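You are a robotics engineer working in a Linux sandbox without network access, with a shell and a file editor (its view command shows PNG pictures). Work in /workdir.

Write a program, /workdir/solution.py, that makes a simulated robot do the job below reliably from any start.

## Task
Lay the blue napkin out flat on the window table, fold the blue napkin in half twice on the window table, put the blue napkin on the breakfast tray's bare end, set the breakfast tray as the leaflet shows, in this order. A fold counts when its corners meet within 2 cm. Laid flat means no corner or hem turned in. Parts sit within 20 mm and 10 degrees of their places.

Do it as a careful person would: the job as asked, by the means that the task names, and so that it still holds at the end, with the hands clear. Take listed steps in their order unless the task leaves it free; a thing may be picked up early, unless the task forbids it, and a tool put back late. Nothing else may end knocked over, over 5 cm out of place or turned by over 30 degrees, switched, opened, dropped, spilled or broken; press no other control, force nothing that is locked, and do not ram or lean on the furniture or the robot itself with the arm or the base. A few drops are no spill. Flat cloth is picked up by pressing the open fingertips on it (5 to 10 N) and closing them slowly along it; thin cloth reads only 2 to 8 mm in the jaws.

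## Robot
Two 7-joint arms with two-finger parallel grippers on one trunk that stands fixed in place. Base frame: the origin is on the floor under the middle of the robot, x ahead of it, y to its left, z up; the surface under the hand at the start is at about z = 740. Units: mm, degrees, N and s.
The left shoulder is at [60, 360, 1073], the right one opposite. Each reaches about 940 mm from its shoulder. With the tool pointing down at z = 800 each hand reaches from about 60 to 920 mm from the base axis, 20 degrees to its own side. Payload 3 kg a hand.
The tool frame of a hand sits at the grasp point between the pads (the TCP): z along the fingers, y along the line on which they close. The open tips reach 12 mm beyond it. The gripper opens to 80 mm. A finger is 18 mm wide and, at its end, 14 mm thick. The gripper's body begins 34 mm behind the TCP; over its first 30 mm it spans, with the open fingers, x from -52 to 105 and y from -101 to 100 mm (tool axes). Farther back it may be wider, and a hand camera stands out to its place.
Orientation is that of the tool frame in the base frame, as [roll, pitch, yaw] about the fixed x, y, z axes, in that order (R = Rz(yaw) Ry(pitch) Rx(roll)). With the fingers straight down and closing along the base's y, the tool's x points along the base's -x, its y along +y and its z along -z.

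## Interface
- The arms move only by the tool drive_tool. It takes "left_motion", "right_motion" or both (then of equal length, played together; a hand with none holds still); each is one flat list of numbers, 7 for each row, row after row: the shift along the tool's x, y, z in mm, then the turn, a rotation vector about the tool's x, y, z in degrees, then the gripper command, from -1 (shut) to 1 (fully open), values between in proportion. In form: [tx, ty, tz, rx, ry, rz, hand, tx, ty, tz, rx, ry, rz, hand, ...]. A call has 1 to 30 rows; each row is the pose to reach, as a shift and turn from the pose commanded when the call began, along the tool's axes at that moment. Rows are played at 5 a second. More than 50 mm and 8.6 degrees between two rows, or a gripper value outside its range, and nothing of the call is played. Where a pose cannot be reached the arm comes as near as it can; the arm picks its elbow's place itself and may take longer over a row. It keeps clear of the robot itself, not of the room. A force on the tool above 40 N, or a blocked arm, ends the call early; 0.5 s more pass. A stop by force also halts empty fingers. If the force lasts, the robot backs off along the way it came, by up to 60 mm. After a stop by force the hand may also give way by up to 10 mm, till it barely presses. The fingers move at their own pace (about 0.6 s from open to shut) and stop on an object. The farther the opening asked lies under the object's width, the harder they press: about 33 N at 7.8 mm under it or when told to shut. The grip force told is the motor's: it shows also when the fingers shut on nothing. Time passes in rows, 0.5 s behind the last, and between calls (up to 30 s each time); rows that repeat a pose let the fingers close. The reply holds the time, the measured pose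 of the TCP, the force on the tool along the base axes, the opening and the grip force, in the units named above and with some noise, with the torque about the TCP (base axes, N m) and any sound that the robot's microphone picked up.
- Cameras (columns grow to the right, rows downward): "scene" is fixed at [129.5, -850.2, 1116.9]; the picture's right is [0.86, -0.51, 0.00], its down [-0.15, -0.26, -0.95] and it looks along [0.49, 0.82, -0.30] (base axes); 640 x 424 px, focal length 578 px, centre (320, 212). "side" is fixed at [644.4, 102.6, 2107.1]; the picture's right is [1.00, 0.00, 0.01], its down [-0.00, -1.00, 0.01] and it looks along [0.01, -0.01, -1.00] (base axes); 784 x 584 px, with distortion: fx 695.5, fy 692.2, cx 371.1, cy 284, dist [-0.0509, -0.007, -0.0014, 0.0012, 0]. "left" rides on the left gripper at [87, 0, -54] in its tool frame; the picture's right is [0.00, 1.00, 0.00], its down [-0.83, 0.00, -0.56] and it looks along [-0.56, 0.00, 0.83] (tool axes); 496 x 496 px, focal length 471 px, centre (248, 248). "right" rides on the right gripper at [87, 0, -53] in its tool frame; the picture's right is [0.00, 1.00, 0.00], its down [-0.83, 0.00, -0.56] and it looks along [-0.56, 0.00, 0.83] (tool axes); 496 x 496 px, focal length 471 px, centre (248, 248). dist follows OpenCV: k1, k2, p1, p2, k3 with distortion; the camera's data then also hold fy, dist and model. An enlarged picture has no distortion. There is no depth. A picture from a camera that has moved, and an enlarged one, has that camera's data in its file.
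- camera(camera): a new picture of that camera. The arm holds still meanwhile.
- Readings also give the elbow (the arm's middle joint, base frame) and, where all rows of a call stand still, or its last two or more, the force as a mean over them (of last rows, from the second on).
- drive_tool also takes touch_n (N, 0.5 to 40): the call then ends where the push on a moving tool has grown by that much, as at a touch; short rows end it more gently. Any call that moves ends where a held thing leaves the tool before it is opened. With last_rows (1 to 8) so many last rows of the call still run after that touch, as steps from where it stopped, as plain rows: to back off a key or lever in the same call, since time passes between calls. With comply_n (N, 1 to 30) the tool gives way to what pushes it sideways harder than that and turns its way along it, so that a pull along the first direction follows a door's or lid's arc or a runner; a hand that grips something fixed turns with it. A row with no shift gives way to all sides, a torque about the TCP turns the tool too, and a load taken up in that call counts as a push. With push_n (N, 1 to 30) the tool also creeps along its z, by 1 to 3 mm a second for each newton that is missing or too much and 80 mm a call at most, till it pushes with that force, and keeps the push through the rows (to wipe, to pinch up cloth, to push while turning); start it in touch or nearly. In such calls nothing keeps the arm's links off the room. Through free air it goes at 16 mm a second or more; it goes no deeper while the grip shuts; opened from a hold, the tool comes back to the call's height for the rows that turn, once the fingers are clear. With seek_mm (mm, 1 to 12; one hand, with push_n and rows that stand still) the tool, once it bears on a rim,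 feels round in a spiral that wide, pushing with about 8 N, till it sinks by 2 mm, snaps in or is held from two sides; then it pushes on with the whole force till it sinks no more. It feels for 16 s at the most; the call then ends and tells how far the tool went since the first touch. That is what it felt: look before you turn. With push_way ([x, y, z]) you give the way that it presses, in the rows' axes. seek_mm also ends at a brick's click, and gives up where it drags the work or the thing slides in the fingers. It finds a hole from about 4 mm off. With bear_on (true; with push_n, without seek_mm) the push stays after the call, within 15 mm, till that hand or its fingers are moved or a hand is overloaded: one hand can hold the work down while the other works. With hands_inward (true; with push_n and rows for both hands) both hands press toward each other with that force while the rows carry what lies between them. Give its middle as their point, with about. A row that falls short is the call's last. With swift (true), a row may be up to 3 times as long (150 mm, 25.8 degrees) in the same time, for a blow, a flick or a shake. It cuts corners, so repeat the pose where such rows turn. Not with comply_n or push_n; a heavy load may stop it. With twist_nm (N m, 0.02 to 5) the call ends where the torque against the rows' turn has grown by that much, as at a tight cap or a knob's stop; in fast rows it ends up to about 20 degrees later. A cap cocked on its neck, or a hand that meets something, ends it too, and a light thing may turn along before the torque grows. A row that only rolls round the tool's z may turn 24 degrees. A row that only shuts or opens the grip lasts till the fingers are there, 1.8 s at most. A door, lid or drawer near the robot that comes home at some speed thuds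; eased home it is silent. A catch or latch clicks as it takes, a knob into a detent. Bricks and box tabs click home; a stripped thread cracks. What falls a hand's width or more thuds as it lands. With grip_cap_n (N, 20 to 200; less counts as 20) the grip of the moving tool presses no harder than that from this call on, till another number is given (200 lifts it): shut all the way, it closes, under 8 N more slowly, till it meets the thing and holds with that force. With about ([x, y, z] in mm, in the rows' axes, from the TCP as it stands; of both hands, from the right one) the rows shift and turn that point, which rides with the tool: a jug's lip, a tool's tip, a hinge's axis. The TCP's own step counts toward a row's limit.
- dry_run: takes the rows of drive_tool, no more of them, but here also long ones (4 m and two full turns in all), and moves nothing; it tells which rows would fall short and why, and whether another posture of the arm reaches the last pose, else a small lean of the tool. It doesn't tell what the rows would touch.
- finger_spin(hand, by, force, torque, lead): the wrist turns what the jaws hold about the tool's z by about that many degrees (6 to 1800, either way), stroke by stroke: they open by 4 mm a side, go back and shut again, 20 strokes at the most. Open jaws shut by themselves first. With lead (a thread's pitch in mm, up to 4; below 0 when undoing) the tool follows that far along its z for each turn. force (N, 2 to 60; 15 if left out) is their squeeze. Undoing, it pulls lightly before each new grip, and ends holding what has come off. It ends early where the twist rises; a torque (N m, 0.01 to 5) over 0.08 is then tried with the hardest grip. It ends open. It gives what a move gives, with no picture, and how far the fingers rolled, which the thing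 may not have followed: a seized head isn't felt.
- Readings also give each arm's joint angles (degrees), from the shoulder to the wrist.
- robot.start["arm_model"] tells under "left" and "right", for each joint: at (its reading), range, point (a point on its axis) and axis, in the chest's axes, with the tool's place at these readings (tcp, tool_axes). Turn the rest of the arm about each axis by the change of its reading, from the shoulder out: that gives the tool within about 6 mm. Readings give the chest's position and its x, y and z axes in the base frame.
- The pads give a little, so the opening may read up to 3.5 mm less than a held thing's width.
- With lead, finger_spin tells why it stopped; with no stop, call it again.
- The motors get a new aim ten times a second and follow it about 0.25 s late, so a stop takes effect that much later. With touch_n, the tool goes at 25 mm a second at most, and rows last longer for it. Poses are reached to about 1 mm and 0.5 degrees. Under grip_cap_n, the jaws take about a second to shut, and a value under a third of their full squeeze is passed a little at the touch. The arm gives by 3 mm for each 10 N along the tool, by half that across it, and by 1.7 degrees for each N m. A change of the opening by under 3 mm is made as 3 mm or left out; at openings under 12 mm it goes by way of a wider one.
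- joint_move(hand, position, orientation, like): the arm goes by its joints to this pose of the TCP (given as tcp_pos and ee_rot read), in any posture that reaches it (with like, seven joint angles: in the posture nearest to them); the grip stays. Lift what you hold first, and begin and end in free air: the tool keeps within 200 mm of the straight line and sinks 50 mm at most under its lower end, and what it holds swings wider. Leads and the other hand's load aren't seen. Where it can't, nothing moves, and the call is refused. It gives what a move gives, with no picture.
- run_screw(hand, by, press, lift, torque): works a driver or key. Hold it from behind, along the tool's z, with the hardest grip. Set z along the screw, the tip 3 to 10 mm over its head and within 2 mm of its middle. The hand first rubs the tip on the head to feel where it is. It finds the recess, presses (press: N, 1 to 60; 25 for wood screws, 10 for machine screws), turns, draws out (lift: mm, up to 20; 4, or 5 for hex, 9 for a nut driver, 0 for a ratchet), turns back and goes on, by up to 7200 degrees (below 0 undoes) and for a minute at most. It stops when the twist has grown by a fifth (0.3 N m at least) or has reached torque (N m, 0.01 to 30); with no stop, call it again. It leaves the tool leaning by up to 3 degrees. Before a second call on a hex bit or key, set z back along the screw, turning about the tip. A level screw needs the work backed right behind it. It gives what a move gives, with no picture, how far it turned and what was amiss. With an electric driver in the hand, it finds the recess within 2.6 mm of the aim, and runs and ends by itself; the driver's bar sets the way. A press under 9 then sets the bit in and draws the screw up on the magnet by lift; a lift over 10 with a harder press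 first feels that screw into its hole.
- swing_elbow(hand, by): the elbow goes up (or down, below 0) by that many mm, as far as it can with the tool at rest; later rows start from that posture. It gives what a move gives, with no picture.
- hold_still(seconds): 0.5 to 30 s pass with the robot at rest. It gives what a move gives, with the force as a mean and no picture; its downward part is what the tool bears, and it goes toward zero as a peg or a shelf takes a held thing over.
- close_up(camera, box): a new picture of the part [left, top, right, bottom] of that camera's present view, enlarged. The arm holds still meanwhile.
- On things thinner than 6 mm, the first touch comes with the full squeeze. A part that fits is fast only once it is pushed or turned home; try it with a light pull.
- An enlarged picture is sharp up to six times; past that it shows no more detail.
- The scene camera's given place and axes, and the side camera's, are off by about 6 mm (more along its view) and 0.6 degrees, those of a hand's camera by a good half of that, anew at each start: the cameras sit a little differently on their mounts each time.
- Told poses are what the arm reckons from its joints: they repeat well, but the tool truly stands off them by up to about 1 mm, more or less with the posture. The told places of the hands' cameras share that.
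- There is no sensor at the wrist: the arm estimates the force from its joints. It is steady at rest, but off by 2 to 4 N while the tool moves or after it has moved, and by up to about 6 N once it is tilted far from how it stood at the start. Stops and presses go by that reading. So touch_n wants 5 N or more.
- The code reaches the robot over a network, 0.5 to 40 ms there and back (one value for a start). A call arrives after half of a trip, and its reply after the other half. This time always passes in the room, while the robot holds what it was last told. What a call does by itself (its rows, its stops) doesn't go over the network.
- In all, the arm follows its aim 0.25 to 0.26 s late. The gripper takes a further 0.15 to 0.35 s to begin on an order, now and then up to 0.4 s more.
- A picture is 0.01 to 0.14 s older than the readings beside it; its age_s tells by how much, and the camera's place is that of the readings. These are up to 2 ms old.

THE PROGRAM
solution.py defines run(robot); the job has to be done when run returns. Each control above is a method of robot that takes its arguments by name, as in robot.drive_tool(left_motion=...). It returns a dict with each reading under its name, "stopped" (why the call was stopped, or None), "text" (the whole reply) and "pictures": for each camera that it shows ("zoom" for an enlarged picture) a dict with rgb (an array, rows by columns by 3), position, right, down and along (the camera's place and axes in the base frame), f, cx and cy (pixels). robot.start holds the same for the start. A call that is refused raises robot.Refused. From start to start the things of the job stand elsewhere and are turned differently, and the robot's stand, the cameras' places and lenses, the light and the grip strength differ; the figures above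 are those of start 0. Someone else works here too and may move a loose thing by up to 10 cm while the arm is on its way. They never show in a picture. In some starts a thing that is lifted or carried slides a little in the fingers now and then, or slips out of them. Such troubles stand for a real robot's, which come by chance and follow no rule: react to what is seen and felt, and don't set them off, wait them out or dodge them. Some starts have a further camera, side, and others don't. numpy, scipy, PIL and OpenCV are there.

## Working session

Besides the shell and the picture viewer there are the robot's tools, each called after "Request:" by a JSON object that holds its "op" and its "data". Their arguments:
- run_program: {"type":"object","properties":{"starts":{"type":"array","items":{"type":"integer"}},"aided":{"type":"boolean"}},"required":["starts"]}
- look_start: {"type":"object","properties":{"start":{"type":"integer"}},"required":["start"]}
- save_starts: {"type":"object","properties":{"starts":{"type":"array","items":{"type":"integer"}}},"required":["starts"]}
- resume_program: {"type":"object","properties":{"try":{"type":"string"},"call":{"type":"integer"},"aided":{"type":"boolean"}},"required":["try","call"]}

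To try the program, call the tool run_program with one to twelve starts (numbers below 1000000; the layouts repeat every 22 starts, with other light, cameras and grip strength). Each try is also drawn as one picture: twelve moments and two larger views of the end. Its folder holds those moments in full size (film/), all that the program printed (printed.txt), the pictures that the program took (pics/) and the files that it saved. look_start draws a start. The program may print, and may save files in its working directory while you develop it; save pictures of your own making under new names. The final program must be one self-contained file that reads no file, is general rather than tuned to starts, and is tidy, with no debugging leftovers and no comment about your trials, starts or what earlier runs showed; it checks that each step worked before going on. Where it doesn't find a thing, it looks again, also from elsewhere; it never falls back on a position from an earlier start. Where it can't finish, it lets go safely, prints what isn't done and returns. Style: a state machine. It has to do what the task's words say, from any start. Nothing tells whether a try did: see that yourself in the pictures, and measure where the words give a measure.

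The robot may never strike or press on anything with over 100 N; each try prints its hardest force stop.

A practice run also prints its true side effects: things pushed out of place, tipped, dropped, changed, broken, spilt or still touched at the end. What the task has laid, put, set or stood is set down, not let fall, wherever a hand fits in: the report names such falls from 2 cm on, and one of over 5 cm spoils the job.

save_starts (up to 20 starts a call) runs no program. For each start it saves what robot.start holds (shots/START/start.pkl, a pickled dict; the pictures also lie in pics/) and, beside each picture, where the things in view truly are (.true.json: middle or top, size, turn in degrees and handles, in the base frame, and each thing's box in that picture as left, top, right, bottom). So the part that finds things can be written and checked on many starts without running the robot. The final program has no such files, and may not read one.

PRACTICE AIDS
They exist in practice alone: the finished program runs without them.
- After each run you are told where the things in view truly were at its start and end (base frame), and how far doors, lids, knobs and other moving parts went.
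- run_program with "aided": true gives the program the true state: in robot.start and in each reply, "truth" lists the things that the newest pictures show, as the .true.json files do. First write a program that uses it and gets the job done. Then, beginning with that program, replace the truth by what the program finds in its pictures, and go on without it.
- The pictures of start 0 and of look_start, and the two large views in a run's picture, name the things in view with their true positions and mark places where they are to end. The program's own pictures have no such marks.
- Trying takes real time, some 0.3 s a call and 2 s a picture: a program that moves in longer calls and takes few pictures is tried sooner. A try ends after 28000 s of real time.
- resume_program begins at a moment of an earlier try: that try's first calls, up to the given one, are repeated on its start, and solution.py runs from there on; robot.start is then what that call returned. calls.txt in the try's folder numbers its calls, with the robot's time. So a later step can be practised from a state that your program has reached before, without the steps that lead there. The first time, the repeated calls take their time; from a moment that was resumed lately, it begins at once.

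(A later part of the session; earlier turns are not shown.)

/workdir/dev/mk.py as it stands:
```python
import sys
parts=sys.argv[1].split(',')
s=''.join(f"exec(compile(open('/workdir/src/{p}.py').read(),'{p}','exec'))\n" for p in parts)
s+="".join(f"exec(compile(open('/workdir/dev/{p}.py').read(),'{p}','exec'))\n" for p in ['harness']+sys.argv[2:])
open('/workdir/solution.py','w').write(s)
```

```bash
cd /workdir && cat > dev/e14.py <<'E'
def dev_stop(job,name): return name=='inspect_setting' or (name in('take_hem','take_corner') and job.arms.now['clock']>480) or job.arms.now['clock']>800
E
python dev/mk.py a_base,b_arms,c_cloth,d_parts,e_table,f_drape,h_job e14; cat src/f_drape.py
```

```text
# ---------------------------------------------------------------- handling the napkin

class Pair:
    """Both hands as they hold the napkin, to be moved as one."""

    def __init__(self, arms, slack):
        self.poses = {hand: arms.pose(hand) for hand in HANDS}
        left, right = (self.poses[hand].p for hand in HANDS)
        self.middle, self.span = (left + right) / 2, norm(left - right) - slack
        self.angle = 90 + wrap(azimuth(left - right) - 90)

    def station(self, middle, angle=90.0, lean=0.0):
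        """Their poses about a new middle, with the line between them turned to `angle`."""
        spread = heading(angle) * min(16.0, max(0.0, 270 - self.span) / 4)
        return {hand: Pose(middle + at(heading(angle) * SIDE[hand] * self.span / 2, 0), pose.yaw + angle - self.angle,
                           vec(lean, 0) - SIDE[hand] * spread) for hand, pose in self.poses.items()}

    def swing(self, height, middle, angle=90.0, lean=0.0):
        """The stations that rise to `height` over the table and then lead to that middle and angle."""
        start = at(self.middle, TABLE + height)
        return [self.station(start + (middle - start) * t, self.angle + (angle - self.angle) * t, lean * t)
                for t in np.linspace(0, 1, 7)]


class Clamp:
    """One hand or both as they hold the napkin's near hem by its faces, the cameras outward. The
    fingers point well to the outside of the forearm, so that the wrist turns over the same way each time."""

    OVERHANG = 27.0

    def __init__(self, place, hands, width):
        self.half = (width / 2 - 15) * (len(hands) - 1)
        play = 0.35 * max(0.0, CLOTH - width)
        self.origin = vec(place.edge, place.lane - np.clip(place.lane, -play, play), TABLE)
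        forearms = {hand: place.arms.bearing(hand, self.point(-220, SIDE[hand] * self.half)) for hand in hands}
        self.inward = {hand: np.clip(-SIDE[hand] * forearms[hand] - 28, -17, 6 * (0 < self.half < 100)) for hand in hands}

    def point(self, x, y):
        return self.origin[:2] + (x, y)

    def station(self, x, z, tilt, outward=0.0):
        """Their poses `x` from the table's edge and `z` over its top, the fingers tilted ahead by `tilt`."""
        poses = {}
        for hand, inward in self.inward.items():
            upright = Pose((0, 0, 0), -90 * SIDE[hand], (0, SIDE[hand] * (outward - inward)))
            p = self.origin + (x - abs(inward) / 8, SIDE[hand] * self.half, z)
            poses[hand] = Pose.from_axes(p, Pose.swing((tilt, 0)) @ upright.axes, upright.yaw)
        return poses


class Draper:
    """Pinches, lays out, folds and carries the napkin."""

    PRESS = 8.0
    JAWS, INSET = 48.0, 11.0
    PINCHES = ((JAWS, 0, PRESS), (34, 0, 10), (44, 30, 10), (44, -30, 10))

    def __init__(self, workplace):
        self.place, self.arms = workplace, workplace.arms
        self.misses = []

    def point(self, x, y, z):
        """A point given from the table's front edge, the middle of its free part and its top."""
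        return vec(self.place.edge + x, self.place.lane + y, TABLE + z)

    def look(self, hand):
        """A picture with the crockery left out."""
        view = self.arms.look(hand)
        for thing in self.place.others():
            view.hide(thing.place + (1.25 if thing.shape is BOWL else 1.1) * (thing.points() - thing.place))
        return view

    def outline(self, hand, z=TABLE + 1):
        place, view = self.place, self.look(hand)
        outline = Outline(view, (place.edge - 3, place.middle - 270), (place.far + 30, place.tray.high[1] + 20), z)
        keep(outline, view) #D
        return outline

    def overview(self):
        """The napkin's outline, seen from over the free part of the table or else from over the tray."""
        self.place.withdraw(*HANDS, left=Pose(self.point(15, 10, 380)))
        try:
            outline = self.outline("left")
            if not self.place.tray.covers(outline.points.mean(0)):
                return outline
        except Setback:
            pass
        return self.tray_view()

    def tray_view(self):
        self.place.withdraw(*HANDS)
        return self.outline("left", Tray.FLOOR + 3)

    def watch(self):
        """The right hand's view of what trails from the left hand."""
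        self.place.withdraw("right", right=Pose(self.point(15, -30, 360)))
        return self.outline("right")

    def stances(self, hand, point, closing, opening, turn=0.0):
        """The poses, best first and with their costs, in which level fingertips close along `closing`
        at the point, and from which the hand can still turn by `turn` degrees."""
        arms, place, found = self.arms, self.place, []
        bearing = arms.bearing(hand, point)
        for yaw, slant in itertools.product(azimuth(closing) + np.arange(-450, 451, 180), np.arange(-40, 41, 4)):
            pose = Pose(at(point, place.floor(point) + 15), yaw, heading(yaw) * slant)
            pressed = pose.moved(6 * pose.axes[:, 2])
            if arms.reachable(hand, pressed) and all(arms.can_roll(hand, Pose(pose.p, yaw + turn + play)) for play in (-15, 15)):
                room = place.clearance(pose, np.linspace(0, opening, 3), place.others())
                if room > 4:
                    roll = abs(yaw + turn / 2 - bearing + 45 * SIDE[hand])
                    found.append((max(0, 14 - room) ** 2 / 14 + 0.005 * slant ** 2 + 0.01 * roll, pose))
        return sorted(found, key=lambda choice: choice[0])

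    def best_pair(self, lefts, rights):
        """The cheapest of the stances of both hands that keep clear of each other, or None."""
        for (_, left), (_, right) in sorted(itertools.product(lefts, rights), key=lambda pair: pair[0][0] + pair[1][0]):
            if self.arms.apart(left, right):
                return {"left": left, "right": right}
        return None

    def touch_down(self, poses, opening, force):
        arms = self.arms
        self.place.approach({hand: pose.raised(50) for hand, pose in poses.items()}, opening)
        arms.move({hand: [pose] for hand, pose in poses.items()}, speed=150)
        if any(norm(arms.pose(hand).p - pose.p) > 9 for hand, pose in poses.items()):
            raise Setback("a hand has not come down on the napkin")
        for rows in (4, 3):
            arms.grip(list(poses), [opening] * rows, push_n=force)
            if min(arms.force(hand)[2] for hand in poses) > force - 2:
                break

    def pinch(self, poses, opening, toward=None, force=PRESS):
        """Presses the open fingertips on the cloth and shuts them; with `toward`, the finger on that
        side stays where it is. Tells whether all the hands hold cloth."""
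        arms = self.arms
        self.touch_down(poses, opening, force)
        widths = np.linspace(opening, 0, 5)[1:]
        shifts = {hand: at(toward[hand], 0) if toward else np.zeros(3) for hand in poses}
        rows = {hand: [arms.pose(hand).moved(shifts[hand] * (opening - width) / 2) for width in widths] for hand in poses}
        arms.play(rows, {hand: list(widths) for hand in poses}, push_n=force)
        arms.move({hand: [arms.pose(hand).raised(25)] for hand in poses}, speed=120, ease=0)
        log('pinched', opening, hands(), cloth()) #D
        return self.holds(*poses)

    def holds(self, *hands):
        return all(self.arms.opening[hand] == 0 and self.arms.width(hand) > 0.6 for hand in hands)

    def carry(self, stations, speed=200.0, ease=1, dwell=0):
        """Takes the napkin through the stations, each a pose for every hand that holds it."""
        arms, hands = self.arms, list(stations[0])
        rows = arms.rows_along({hand: [station[hand] for station in stations] for hand in hands}, speed, ease)
        rows = {hand: poses + poses[-1:] * dwell for hand, poses in rows.items()}
        for _ in range(3):
            stop = arms.play(rows, {hand: [0] * len(rows[hand]) for hand in hands})
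            if not self.holds(*hands):
                raise Setback("the napkin has slipped out")
            if not stop:
                return
            reached = np.argmin([norm(pose.p - arms.pose(hands[0]).p) for pose in rows[hands[0]]])
            rows = {hand: poses[reached:] for hand, poses in rows.items()}
        raise Setback(f"the napkin has not come along: {stop}")

    def let_go(self, *hands, opening=40):
        self.arms.grip(hands, [opening / 2, opening])
        self.arms.move({hand: [self.arms.pose(hand).raised(60)] for hand in hands})

    def put_down(self):
        """Lays down whatever the hands still hold, on the free part of the table."""
        arms, holder = self.arms, next((hand for hand in HANDS if self.holds(hand)), None)
        if holder is None:
            return
        here = arms.pose(holder)
        if here.p[2] < TABLE + 60 and here.p[0] > self.place.edge + 20:
            self.let_go(*HANDS)
            return
        arms.grip([OTHER[holder]], [40])
        self.place.withdraw(OTHER[holder])
        route = [Pose(self.point(320, 85 * SIDE[holder], 45), -30 * SIDE[holder])]
        if here.p[0] < self.place.edge + 200:
            route = [here.placed(at(here.p, TABLE + 420)), Pose(self.point(40, 0, 400), route[0].yaw)] + route
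        arms.move({holder: route})
        self.let_go(holder)

    def pinch_point(self, spot, opening=JAWS):
        return spot.point + spot.inward * (self.INSET + opening / 2)

    def pinch_rim(self, hand, spots, turn=0.0):
        """Pinches the rim at the first of the spots that the hand can get at, in a way that has not
        missed there before; gives that spot, or None after a miss."""
        other = self.arms.pose(OTHER[hand])
        for spot, (way, (opening, skew, force)) in itertools.product(spots, enumerate(self.PINCHES)):
            if any(way == missed_way and norm(spot.point - missed) < 25 for missed_way, missed in self.misses):
                continue
            skewed = Spot(spot.point + spot.inward * abs(skew) / 6, heading(azimuth(spot.inward) + skew))
            for _, pose in self.stances(hand, self.pinch_point(skewed, opening), skewed.inward, opening, turn):
                if self.arms.apart(pose, other):
                    held = self.pinch({hand: pose}, opening, {hand: skewed.inward}, force)
                    self.misses = [] if held else self.misses + [(way, spot.point)]
                    return spot if held else None
        self.misses = []
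        raise Setback("no place on the napkin's rim can be pinched")

    def draw_out(self, twist):
        """Hangs the napkin from the left hand and draws it over the table's edge, so that a corner trails."""
        self.place.withdraw("right")
        here = self.arms.pose("left")
        route = [here.raised(100), Pose(self.point(95, 0, 470), (here.yaw + twist - 90) / 2, (15, -10)),
                 Pose(self.point(-75, -20, 455), twist - 90), Pose(self.point(-75, -20, 290), twist - 90),
                 Pose(self.point(135, 0, 270), twist - 70), Pose(self.point(326, 215, 135), -40, (10, -25))]
        self.carry([{"left": pose} for pose in route[:2]], ease=2)
        self.carry([{"left": pose} for pose in route[2:]])

    def trailing_tip(self, outline):
        """The point of the outline farthest from the left hand, and its distance."""
        held = self.arms.pose("left").p
        offsets = outline.points - held[:2]
        tip = outline.points[np.argmax(np.hypot(*offsets.T) * (offsets @ vec(0.6, 0.8) < 0))]
        return tip, norm(at(tip, TABLE) - held)

    def side_spots(self, outline, tip):
        """Spots on the hems that run from the trailing corner, those farthest up first."""
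        held = self.arms.pose("left").p[:2]
        right_side, choices = -across(unit(held - tip)), []
        for hem in outline.hems():
            start, end = sorted((hem.left, hem.right), key=lambda point: norm(point - tip))
            along = unit(end - start)
            if norm(start - tip) < 35:
                choices += [(reach + 40 * (along @ right_side > 0), Spot(start + along * reach + hem.inward * 10, -along))
                            for reach in np.arange(hem.length - 5, 85, -30)]
        rim = outline.rim[outline.sure]
        for point in rim[np.abs(np.hypot(*(rim - tip).T) - 75) < 0.7]:
            aside, inward = (point - tip) @ right_side, outline.spot(point, 18).inward
            back = across(inward) * np.sign(across(inward) @ (tip - point))
            choices.append((abs(aside) + 15 * (aside > 0), Spot(point + inward * 11 - back * 33, back)))
        return [spot for _, spot in sorted(choices, key=lambda choice: -choice[0]) if spot.point[0] > self.place.edge + 20]

    def open_up(self):
        """Draws the napkin over the table's edge with both hands and lets go with the right, so that
        a neighbour of the corner in the left hand trails."""
        arms, pair = self.arms, Pair(self.arms, slack=8)
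        self.carry(pair.swing(130, self.point(60, 0, 310)), ease=2, dwell=1)
        end = pair.station(self.point(296, 0, 75), lean=15)
        self.carry([pair.station(self.point(x, 0, z)) for x, z in ((-45, 300), (-45, 80), (110, 75))] + [end], 180)
        log('opened', hands(), cloth()) #D
        arms.grip(["right"], [20, 40])
        left = Pose(end["left"].p + vec(5, 20, 35), end["left"].yaw, (10, -28))
        arms.move({"right": [arms.pose("right").raised(70)], "left": [left]})

    def neighbour_spots(self, outline):
        """The tips that may be corners next to the one in the left hand, the likeliest first."""
        held = self.arms.pose("left").p
        tips = [(abs(norm(at(tip.point, TABLE) - held) - 285), tip) for tip in outline.tips()
                if tip.point[0] < held[0] - 110 and outline.wedge(tip.point)[0] < 130]
        log('neighbours', [(I(t.point), round(norm(at(t.point, TABLE) - held))) for _, t in tips]) #D
        return [tip for miss, tip in sorted(tips, key=lambda choice: choice[0]) if miss < 60]

    def take_hem(self, outline, hem):
        """Pinches both ends of the near or the far hem, at a corner along its diagonal if that can be
        done; tells whether the hands can get at them."""
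        along, choices, inward = unit(hem.left - hem.right), {hand: [] for hand in HANDS}, {}
        shares = (1.0, 0.5, 0.0) if hem.length > 280 else (0.4, 0.0)
        for (hand, end), share in itertools.product(zip(HANDS, (hem.left, hem.right)), shares):
            slant = share * np.clip((180 - outline.wedge(end)[0]) / 90, 0, 1)
            spot = Spot(end - along * SIDE[hand] * 13 * (1 - slant), unit(hem.inward - along * SIDE[hand] * slant))
            for cost, pose in self.stances(hand, self.pinch_point(spot), spot.inward, self.JAWS, wrap(90 - azimuth(along))):
                choices[hand].append((cost + 4 * (1 - share), pose))
                inward[pose] = spot.inward
        poses = self.best_pair(*choices.values())
        if poses and not self.pinch(poses, self.JAWS, {hand: inward[pose] for hand, pose in poses.items()}):
            raise Setback("the pinch has missed the napkin")
        return bool(poses)

    def hang(self, middle, lean):
        """Lifts the napkin with both hands and draws them apart till the hem between them is all but taut."""
        arms, pair, pulls = self.arms, Pair(self.arms, slack=14), []
        self.carry(pair.swing(130, middle, lean=lean), ease=2)
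        while pair.span < CLOTH - 30 and not (len(pulls) > 1 and pulls[-1] - min(pulls) > 2.5):
            pair.span += 10
            self.carry([pair.station(middle, lean=lean)], ease=0, dwell=2)
            pulls.append((arms.force("right")[1] - arms.force("left")[1]) / 2)
        pair.span -= 8
        log('taut', round(pair.span), np.round(pulls, 1), hands(), cloth()) #D
        return pair

    def lay_away(self):
        """Draws the napkin by its far hem over the table's edge and lays it down."""
        pair = self.hang(self.point(110, 0, 345), 0)
        self.carry([pair.station(self.point(x, 0, z)) for x, z in ((-55, 335), (-55, 170), (125, 100), (303, 28))], speed=170)
        log('laid away', hands(), cloth()) #D
        self.let_go(*HANDS)

    def lay_toward(self):
        """Lays the napkin from the far side, and leaves the held hem hanging over the table's edge."""
        pair = self.hang(self.point(200, 0, 345), 15)
        self.carry([pair.station(self.point(x, 0, z), lean=lean) for x, z, lean in
                    ((346, 330, 38), (341, 295, 38), (91, 55, 10), (-19, 28, 0))], speed=150)
        log('laid toward', hands(), cloth()) #D
        self.let_go(*HANDS)

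    def slide(self, hem):
        """Presses on the napkin near its far hem and draws it from the table's edge to the middle."""
        arms, place, choices, ways = self.arms, self.place, {hand: [] for hand in HANDS}, {}
        along, middle = unit(hem.left - hem.right), (hem.left + hem.right) / 2
        for hand, depth, angle in itertools.product(HANDS, (50, 80, 110), range(0, 180, 20)):
            aside = SIDE[hand] * min(hem.length / 2 - 12, 120)
            goal = self.point(CLOTH + 17 - depth, aside, 0)
            way = at(goal[:2] - middle - along * aside - hem.inward * depth, 0)
            for cost, pose in self.stances(hand, goal, heading(angle), 0)[:3]:
                if all(place.clearance(pose.moved(-way * t), [0], place.others()) > 5 for t in (0.3, 0.6, 1)):
                    choices[hand].append((cost + depth / 15, pose))
                    ways[pose] = way
        ends = self.best_pair(*choices.values())
        if ends is None:
            raise Setback("the hands cannot get at the napkin's far hem")
        log('slide', [I([*(p.p - ways[p]), p.yaw, *p.lean]) for p in ends.values()]) #D
        self.touch_down({hand: end.moved(-ways[end]) for hand, end in ends.items()}, 0, 10)
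        count = int(max(norm(ways[end]) for end in ends.values()) / 14) + 1
        rows = {hand: [arms.pose(hand).moved(ways[end] * (i + 1) / count) for i in range(count)] for hand, end in ends.items()}
        arms.play(rows, dict.fromkeys(HANDS, [0] * count), push_n=10)
        log('slid', hands(), cloth()) #D
        arms.move({hand: [arms.pose(hand).raised(50)] for hand in HANDS})

    def smooth(self, sheet, index):
        """One hand holds the near hem down while the other strokes along it, out over a corner that is turned over."""
        arms, corner = self.arms, sheet.corners[index]
        hand = "left" if corner[1] > sheet.centre[1] else "right"
        anchor, outward = OTHER[hand], across(sheet.along) * SIDE[hand]
        end, length = corner + sheet.along * 20 - outward * 4, 1.5 * sheet.cuts[index] + 35
        way = at(outward * length, 0)
        stances = {hand: [(cost, pose.moved(-way)) for cost, pose in self.stances(hand, end, sheet.along, 0)],
                   anchor: self.stances(anchor, end - outward * (CLOTH - 20), sheet.along, 0)}
        poses = self.best_pair(stances["left"], stances["right"])
        if poses is None:
            raise Setback("the hands cannot get at the napkin's corner")
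        self.touch_down(poses, 0, 4)
        arms.grip([anchor], [0] * 5, push_n=16, bear_on=True)
        here = arms.pose(hand)
        arms.play({hand: [here.moved(way * t) for t in np.linspace(0, 1, 13)[1:]]}, {hand: [0] * 12}, push_n=4)
        log('stroked', hands(), cloth()) #D
        for lifted in (hand, anchor):
            arms.move({lifted: [arms.pose(lifted).raised(50)]})

    def shove(self, sheet, spots, goal, angle):
        """Presses fingertips on the napkin, at `spots` given in its own axes from its middle, then slides
        the middle to `goal` and turns it by `angle`. A single hand does so with open jaws."""
        arms, place, opening, ease = self.arms, self.place, 80 * (len(spots) == 1), 1 + abs(angle) / 90

        def course(hand, end, count):
            return [Pose(at(goal + (sheet.centre - goal) * (1 - t) ** ease + spin(angle * t)[:2, :2] @ (spots[hand] @ sheet.axes), end.p[2]),
                         end.yaw - angle * (1 - t), end.lean) for t in np.linspace(0, 1, count)]

        def feasible(hand, end):
            return all(arms.reachable(hand, pose.moved(6 * pose.axes[:, 2])) and place.clearance(pose, [opening], place.others()) > 4
                       for pose in course(hand, end, 4)[:-1])

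        choices = []
        for hand, spot in spots.items():
            point = goal + spin(angle)[:2, :2] @ (spot @ sheet.axes)
            stances = [stance for way in range(0, 180, 90 if opening else 30)
                       for stance in self.stances(hand, point, heading(way), opening, -angle)[::1 if opening else 2]]
            choices.append([(cost, course(hand, end, 4)) for cost, end in stances if feasible(hand, end)])
        for choice in sorted(itertools.product(*choices), key=lambda choice: sum(cost for cost, _ in choice)):
            courses = dict(zip(spots, (poses for _, poses in choice)))
            if opening or all(map(arms.apart, *courses.values())):
                break
        else:
            raise Setback("the hands cannot get at the napkin")
        log('shove', [I([*c[0].p, c[0].yaw, *c[0].lean]) for c in courses.values()]) #D
        self.touch_down({hand: poses[0] for hand, poses in courses.items()}, opening, self.PRESS)
        count = 2 + int(max(abs(angle) / 6.5, *(norm(poses[-1].p - poses[0].p) / 11 for poses in courses.values())))
        rows = {hand: [pose.moved(arms.pose(hand).p - poses[0].p) for pose in course(hand, poses[-1], count + 1)[1:]]
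                for hand, poses in courses.items()}
        arms.play(rows, dict.fromkeys(spots, [opening] * count), push_n=self.PRESS)
        log('shoved', hands(), cloth()) #D
        arms.move({hand: [arms.pose(hand).raised(50)] for hand in spots})

    def pat(self, hand, point, closings, opening):
        stances = [stance for closing in closings for stance in self.stances(hand, point, closing, opening)]
        if stances:
            self.touch_down({hand: min(stances, key=lambda stance: stance[0])[1]}, opening, 20)
            self.arms.move({hand: [self.arms.pose(hand).raised(50)]})

    def crease(self, sheet, hands):
        """Presses the new fold flat along its length, and the corners that have been brought together."""
        half = sheet.size / 2
        for hand in hands:
            self.place.withdraw(OTHER[hand])
            for inset in (56, 100):
                self.pat(hand, sheet.centre + (half - (8, inset)) * (1, SIDE[hand]) @ sheet.axes, [across(sheet.along)], 74)
            self.pat(hand, sheet.centre + (half - (15, 18)) * (-1, SIDE[hand]) @ sheet.axes, [across(sheet.along), sheet.along], 0)
        log('creased', globals()['hands'](), cloth()) #D

    @staticmethod
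    def grip_spots(sheet):
        """Where to press on the napkin, in its own axes, to slide it over the table's edge or back."""
        near = Clamp.OVERHANG + 27 - sheet.size[0] / 2
        if sheet.size[1] > 250:
            return {hand: vec(near, SIDE[hand] * 110) for hand in HANDS}
        return {"left": vec(85, 57), "right": vec(near, -57)} if sheet.size[0] > 250 else {"left": vec(near, 0)}

    def pull_in(self, sheet):
        """Slides a folded napkin that hangs over the table's edge back onto the table."""
        self.shove(sheet, self.grip_spots(sheet), sheet.centre + (50, 0), -azimuth(sheet.along))

    def turn(self, sheet):
        """Turns the strip till its length points away from the robot."""
        spots = {"left": vec(-55, 90), "right": vec(55, -125)}
        self.shove(sheet, spots, self.point(185, 0, 0)[:2], -90 - azimuth(sheet.along))

    def turn_round(self, sheet):
        """Turns the folded napkin till its last fold, which is stiff enough to carry it by, faces the robot."""
        goal = vec(self.place.edge + 128, sheet.centre[1])
        self.shove(sheet, {"left": vec(0, 0)}, goal, 180 - azimuth(sheet.along))

    def clamp(self, sheet, hands):
        """Slides the near hem out over the table's edge, scoops it up with the lower fingers and takes it
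        by its faces: at its ends with two hands, at its middle with one."""
        arms, clamp = self.arms, Clamp(self.place, hands, sheet.size[1])
        self.shove(sheet, self.grip_spots(sheet), clamp.point(sheet.size[0] / 2 - Clamp.OVERHANG, 0), -azimuth(sheet.along))

        def route(*stops):
            return {hand: [clamp.station(*stop)[hand] for stop in stops] for hand in hands}

        self.place.approach({hand: Pose(self.point(40, 190 * SIDE[hand] * (len(hands) - 1), 250), -60 * SIDE[hand]) for hand in hands}, 44)
        for hand, pose in clamp.station(-20, 210, 80).items():
            entry = pose.moved(vec(0, SIDE[hand] * max(0, 135 - clamp.half) * (len(hands) - 1), 0))
            if not (arms.swing(hand, entry, level=True) or arms.swing(hand, entry.moved(vec(20, 30 * SIDE[hand], 40)), level=True)):
                raise Setback("a hand finds no way to the table's edge")
        arms.move(route((-55, 90, 85), (-55, -12, 85)), opening=dict.fromkeys(hands, 44))
        if arms.move(route((-17, -12, 85)), speed=100) or arms.move(
                route((-20, 0, 85), (-25, 12, 85), (-27, 23, 85), (-26, 27, 85), (-17, 24, 85)), speed=50, ease=0):
            raise Setback("a hand has met something at the table's edge")
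        widths = np.array([44, 36, 27, 18, 9, 0, 0])
        arms.play(route(*((-17, 2 + width / 2, 85) for width in widths[:-1])), dict.fromkeys(hands, widths[1:]))
        log('clamped', globals()['hands'](), cloth()) #D
        if not self.holds(*hands) or max(map(arms.width, hands)) > 5.5:
            self.unclamp(*hands)
            raise Setback("the jaws have not got the hem flat")
        return clamp

    def unclamp(self, *hands):
        """Lifts the upper fingers off the hem and draws the lower ones out from under it."""
        arms, poses = self.arms, {hand: self.arms.pose(hand) for hand in hands}
        upward = {hand: pose.axes[:, 1] * np.sign(pose.axes[2, 1]) for hand, pose in poses.items()}
        arms.play({hand: [poses[hand].moved(upward[hand] * rise) for rise in (0, 4, 8, 10)] for hand in hands},
                  dict.fromkeys(hands, [14, 20, 20, 20]))
        lean = poses[hands[0]].lean[0]
        back, rise = vec(-np.sign(lean), 0, 0), vec(0, 0, 1)
        shifts = (36 * back + 40 * np.cos(np.radians(abs(lean) + 20)) * rise, 50 * back + 80 * rise)
        arms.move({hand: [arms.pose(hand).moved(shift) for shift in shifts] for hand in hands}, speed=120)
        self.place.untwist(*hands)

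    def see_corner(self, hand, expected):
        """Where the hems of the lying layer meet, near the robot on that hand's side."""
        view, outward = self.look(hand), vec(-1, SIDE[hand])
        middle = expected - 20 * outward
        outline = Outline(view, (self.place.edge - 1, middle[1] - 65), middle + 65, TABLE + 1)
        keep(outline, view) #D
        tip = outline.points[np.argmax(outline.points @ outward)]
        rim, corner = (tip - outline.rim[outline.sure]) * outward, np.zeros(2)
        for axis in (0, 1, 0):
            hem = rim[(np.abs(rim[:, 1 - axis] - 28) < 22) & (np.abs(rim[:, axis]) < 0.3 * rim[:, 1 - axis] + 8)]
            if len(hem) > 20:
                corner[axis] = np.polyval(np.polyfit(hem[:, 1 - axis], hem[:, axis], 1), corner[1 - axis])
        log('corner', hand, I(tip - corner * outward), 'tip', I(tip), 'expected', I(expected)) #D
        return tip - corner * outward

    def fold(self, sheet):
        """Lifts the napkin by its near hem, draws it over the table's edge till half of it lies on the
        table, and brings the held corners back onto the lying ones."""
        clamp = self.clamp(sheet, HANDS)
        self.carry([clamp.station(*stop) for stop in ((-10, 40, 75), (20, 150, 50, 7), (30, 220, 28, 7), (40, 345, 0))], ease=2)
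        self.carry([clamp.station(x, z, 0) for x, z in ((-55, 335), (-55, 170), (100, 130), (297, 97))], 170)
        log('dragged', hands(), cloth()) #D
        self.carry([clamp.station(205, 135, 0), clamp.station(105, 85, -18)], 110)
        log('over', hands(), cloth()) #D
        corners = [self.see_corner(hand, clamp.point(23, SIDE[hand] * sheet.size[1] / 2)) - clamp.point(0, 0) for hand in HANDS]
        aside = vec(0, np.mean(corners, 0)[1], 0)
        self.carry([{hand: clamp.station(min(corner[0] + 7, 52), 22, 50)[hand].moved(aside) for hand, corner in zip(HANDS, corners)}], 90)
        log('back', hands(), cloth()) #D
        self.unclamp(*HANDS)

    def shift(self, sheet, goal):
        """Carries the folded napkin by its near hem to the tray and draws it over the table's edge and
        the tray's rim, so that all layers trail, till its middle is at `goal`."""
        clamp = self.clamp(sheet, ["left"])
        self.carry([clamp.station(*stop) for stop in ((-10, 35, 75), (20, 120, 50, 12), (15, 190, 22, 12), (-50, 195, 0))], 150)
        end, aside = goal - clamp.origin[:2]
        stations = [{"left": clamp.station(*stop)["left"].moved(vec(0, aside, 0))}
                    for stop in ((-55, 90, 0), (-10, 75, 0), (50, 70, -10), (130, 55, -18), (end + 60, 33, -22))]
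        self.carry(stations[:1], 130, dwell=2)
        self.carry(stations[1:], 130)
        log('shift laid', hands(), cloth()) #D
        self.unclamp("left")
```

```bash
cd /workdir && cat src/c_cloth.py; cat dev/sum.py
```

```text
# ---------------------------------------------------------------- seeing the napkin

CLOTH = 325.0
Spot = namedtuple("Spot", "point inward")


class Hem(namedtuple("Hem", "left right inward")):
    """A straight stretch of the napkin's rim; its ends are named as seen from the robot."""

    @property
    def length(self):
        return norm(self.left - self.right)


class Outline(TopView):
    """The napkin's outline on a level surface."""

    def __init__(self, view, low, high, z):
        super().__init__(view, low, high, z)
        smooth = cv2.GaussianBlur(view.rgb.astype(np.float32), (0, 0), 0.8)
        self.blueness = self.sample((smooth[..., 2] - smooth[..., 0]) / (smooth.sum(2) + 30))
        values = self.blueness[self.seen]
        if (values > 0.08).sum() < 1500 or (values < 0).sum() < 1500:
            raise Setback("the napkin is not in sight")
        level = np.clip((np.percentile(values[values > 0.08], 70) + np.median(values[values < 0])) / 2, 0.01, 0.09)
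        blue = cv2.morphologyEx(((self.blueness > level) & self.seen).astype(np.uint8), cv2.MORPH_OPEN, disc(2))
        joined = cv2.morphologyEx(np.pad(blue, 20), cv2.MORPH_CLOSE, disc(15))[20:-20, 20:-20]
        self.mask = ndimage.binary_fill_holes(largest_patch(joined))
        self.points = self.xy[self.mask]
        if len(self.points) < 2500:
            raise Setback("the napkin is not in sight")
        self.contour = cv2.findContours(self.mask.astype(np.uint8), cv2.RETR_EXTERNAL, cv2.CHAIN_APPROX_NONE)[0][0]
        self.rim = self.contour[:, 0, ::-1] + self.low
        clear = cv2.erode(np.pad(self.seen.astype(np.uint8), 1), disc(4))[1:-1, 1:-1]
        self.sure = self.value(clear, self.rim) > 0

    def wedge(self, tip, radius=24.0):
        """The outline's angle at a point of its rim, and the direction into the cloth."""
        offsets = self.points - tip
        near = offsets[np.hypot(*offsets.T) < radius]
        return 360 * len(near) / (np.pi * radius ** 2), unit(near.mean(0) if len(near) else offsets.mean(0))

    def spot(self, point, radius=24.0):
        return Spot(point, self.wedge(point, radius)[1])

    def tips(self):
        """The outline's tips, those most like a corner first."""
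        kernel = disc(22).astype(np.float32)
        share = cv2.filter2D(self.mask.astype(np.float32), -1, kernel / kernel.sum(), borderType=cv2.BORDER_CONSTANT)
        rim = self.rim[self.sure]
        angles, found = 360 * self.value(share, rim), []
        for i in np.argsort(angles):
            if angles[i] < 150 and all(norm(rim[i] - rim[j]) > 35 for j in found):
                found.append(i)
        return [self.spot(rim[i]) for i in sorted(found, key=lambda i: abs(angles[i] - 75))]

    def hems(self):
        """The straight stretches of the rim that run with the napkin's stripes, the longest first."""
        slopes = (cv2.Sobel(self.blueness, cv2.CV_32F, 0, 1) + 1j * cv2.Sobel(self.blueness, cv2.CV_32F, 1, 0))[self.mask]
        vertices = cv2.approxPolyDP(self.contour, 5, True)[:, 0, ::-1] + self.low
        found = []
        for a, b in zip(vertices, np.roll(vertices, -1, 0)):
            if norm(b - a) < 70:
                continue
            run = np.array([a, (a + b) / 2, b])
            for _ in range(2):
                middle = run.mean(0)
                along = np.linalg.svd(run - middle, full_matrices=False)[2][0]
                beside = np.abs((self.rim - middle) @ across(along))
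                start = np.argmin(np.hypot(*(self.rim - middle).T))
                order = np.roll(np.arange(len(beside)), -start)
                close = (beside < 9)[order] & self.sure[order]
                run = self.rim[order[np.minimum.accumulate(close) | np.minimum.accumulate(close[::-1])[::-1]]]
                if len(run) < 50:
                    break
            else:
                inward = across(along) * np.sign(self.wedge(self.rim[start])[1] @ across(along))
                along = across(inward) * (1 if inward[0] > 0 else -1)
                reach, inset = (run - middle) @ along, (run - middle) @ inward
                depth, place = (self.points - middle) @ inward, (self.points - middle) @ along
                band = slopes[(depth > 8) & (depth < 70) & (place > reach.min() + 8) & (place < reach.max() - 8)]
                band = band / complex(*along)
                with_stripes = (band ** 4 / (np.abs(band) ** 2 + 1e-9)).real.sum() / ((np.abs(band) ** 2).sum() + 1e-9)
                if with_stripes > 0.45:
                    found.append(Hem(run[np.argmax(reach - 0.5 * inset)], run[np.argmin(reach + 0.5 * inset)], inward))
        found.sort(key=lambda hem: -hem.length)
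        return [hem for i, hem in enumerate(found) if all(hem.inward @ other.inward < 0.95 for other in found[:i])]


class Sheet:
    """The rectangle that the napkin covers: `along` is its axis nearest to x, `size` its usual
    extents along and across that axis and `span` its greatest."""

    def __init__(self, outline):
        box = cv2.boxPoints(cv2.minAreaRect(outline.points.astype(np.float32))).astype(float)
        self.along = heading(wrap(azimuth(box[1] - box[0]), 90))
        self.axes = np.array([self.along, across(self.along)])
        self.local = outline.points @ self.axes.T
        self.bounds = np.array([self.extent(axis, self.local) for axis in (0, 1)])
        self.centre, self.size = self.bounds.mean(1) @ self.axes, self.bounds[:, 1] - self.bounds[:, 0] + 1
        self.span = np.ptp(self.local, axis=0) + 1
        self.whole = bool(outline.sure.mean() > 0.98)
        rim = outline.rim @ self.axes.T
        self.dent = float(np.minimum(rim - self.bounds[:, 0], self.bounds[:, 1] - rim).min(1).max())
        ways = np.array([(-1, -1), (1, -1), (1, 1), (-1, 1)])
        corners = [outline.points[np.argmax(self.local @ way)] for way in ways]
        self.corners = self.centre + (ways * self.size / 2) @ self.axes
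        self.cuts = vec(*((self.corners[i] - corners[i]) @ unit(ways[i] @ self.axes) for i in range(4)))
        self.sides = [norm(corners[i] - corners[i - 1]) for i in range(4)]
        self.diagonals = [norm(corners[i] - corners[i + 2]) for i in range(2)]

    @staticmethod
    def extent(axis, local):
        """Where most lines of points along that axis begin and end."""
        lines = np.round(local[:, 1 - axis]).astype(int)
        return vec(*(np.median(extreme(local[:, axis], lines, np.unique(lines))) for extreme in (ndimage.minimum, ndimage.maximum)))

    def is_flat(self):
        return (self.whole and self.size.min() > CLOTH - 10 and min(self.sides) > CLOTH - 20 and self.dent < 14
                and self.cuts.max() < 13 and np.ptp(self.diagonals) < 22)

    def is_strip(self):
        return ((np.sort(self.size) > (CLOTH / 2 - 12, CLOTH - 15)).all()
                and (np.sort(self.span) < (CLOTH / 2 + 22, CLOTH + 27)).all())

    def is_square(self):
        return self.size.min() > CLOTH / 2 - 12 and self.span.max() < CLOTH / 2 + 25
import sys,glob,re
run=sys.argv[1]; only=[int(a) for a in sys.argv[2:]]
for d in sorted(glob.glob(f'/workdir/runs/{run}_start*'),key=lambda d:int(d.split('start')[1])):
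    S=int(d.split('start')[1]); out=[]
    if only and S not in only: continue
    for l in open(d+'/log.txt'):
        m=re.match(r'#(\d+) (\d+)s (.*)',l.strip())
        if not m: continue
        n,t,r=m.groups(); op=re.search(r'open ([\d.]+)',r); op=op.group(1).lstrip('0') if op else ''
        if r.startswith(('LOOK','TRAY')):
            k=r[5] if r[0]=='L' else 'T'; g=re.search(r'gaps ([\d ]*)',r).group(1).split() or ['?']; sz=re.search(r'size (\d+) (\d+) span (\d+) (\d+).*cuts ([-\d ]+) dent',r).groups()
            big=min(int(sz[0]),int(sz[1]))>300
            out.append(f"|#{n} {t}s "+((f"L{op}"+('['+sz[4].replace(' ',',')+']' if big else '')) if k=='0' else 'F'+k+'g'+','.join(g[:2] if k=='1' else g[-1:])+f'({sz[0]}x{sz[1]}/{sz[2]}x{sz[3]})')+('FLAT' if 'flat True' in r else ''))
        elif r.startswith('stroked'): out.append('stroke')
        elif r.startswith('drawn'): out.append('d'+'/'.join(r.split()[2:7:2]))
        elif r.startswith('side'): out.append('side'+r.split()[1])
        elif r.startswith('opened'): out.append('open'+op)
        elif r.startswith('hems'): out.append(r[4:].split('stalls')[0].replace(' ','').replace('),(',' ').strip('[()]'))
        elif r.startswith('taut'): out.append('taut'+r.split()[1])
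        elif r.startswith('laid'): out.append(r.split()[1]+op)
        elif r.startswith('slid '): out.append('slid'+op)
        elif r.startswith('pinched') and re.search(r' w0\.[0-5] ',r): out.append('miss')
        elif r.startswith('SETBACK'): out.append('SB:'+re.sub(r' L\[.*','',r[8:]).replace("the napkin",'').replace('place on','').replace("'s rim can be pinched",'pl')[:34])
        elif r.startswith('STOP'): out.append('STOP:'+r[20:70])
        elif r.startswith(('FOLD','TRAY')): out.append(r.split()[0]+'g'+re.search(r'gaps ([\d ]+)',r).group(1).strip().replace(' ',','))
        elif r.startswith('NOTE'): out.append('note')
        elif r.startswith('no far'): out.append('nofar')
    print(S,re.sub(' +',' ',' '.join(out)))
```

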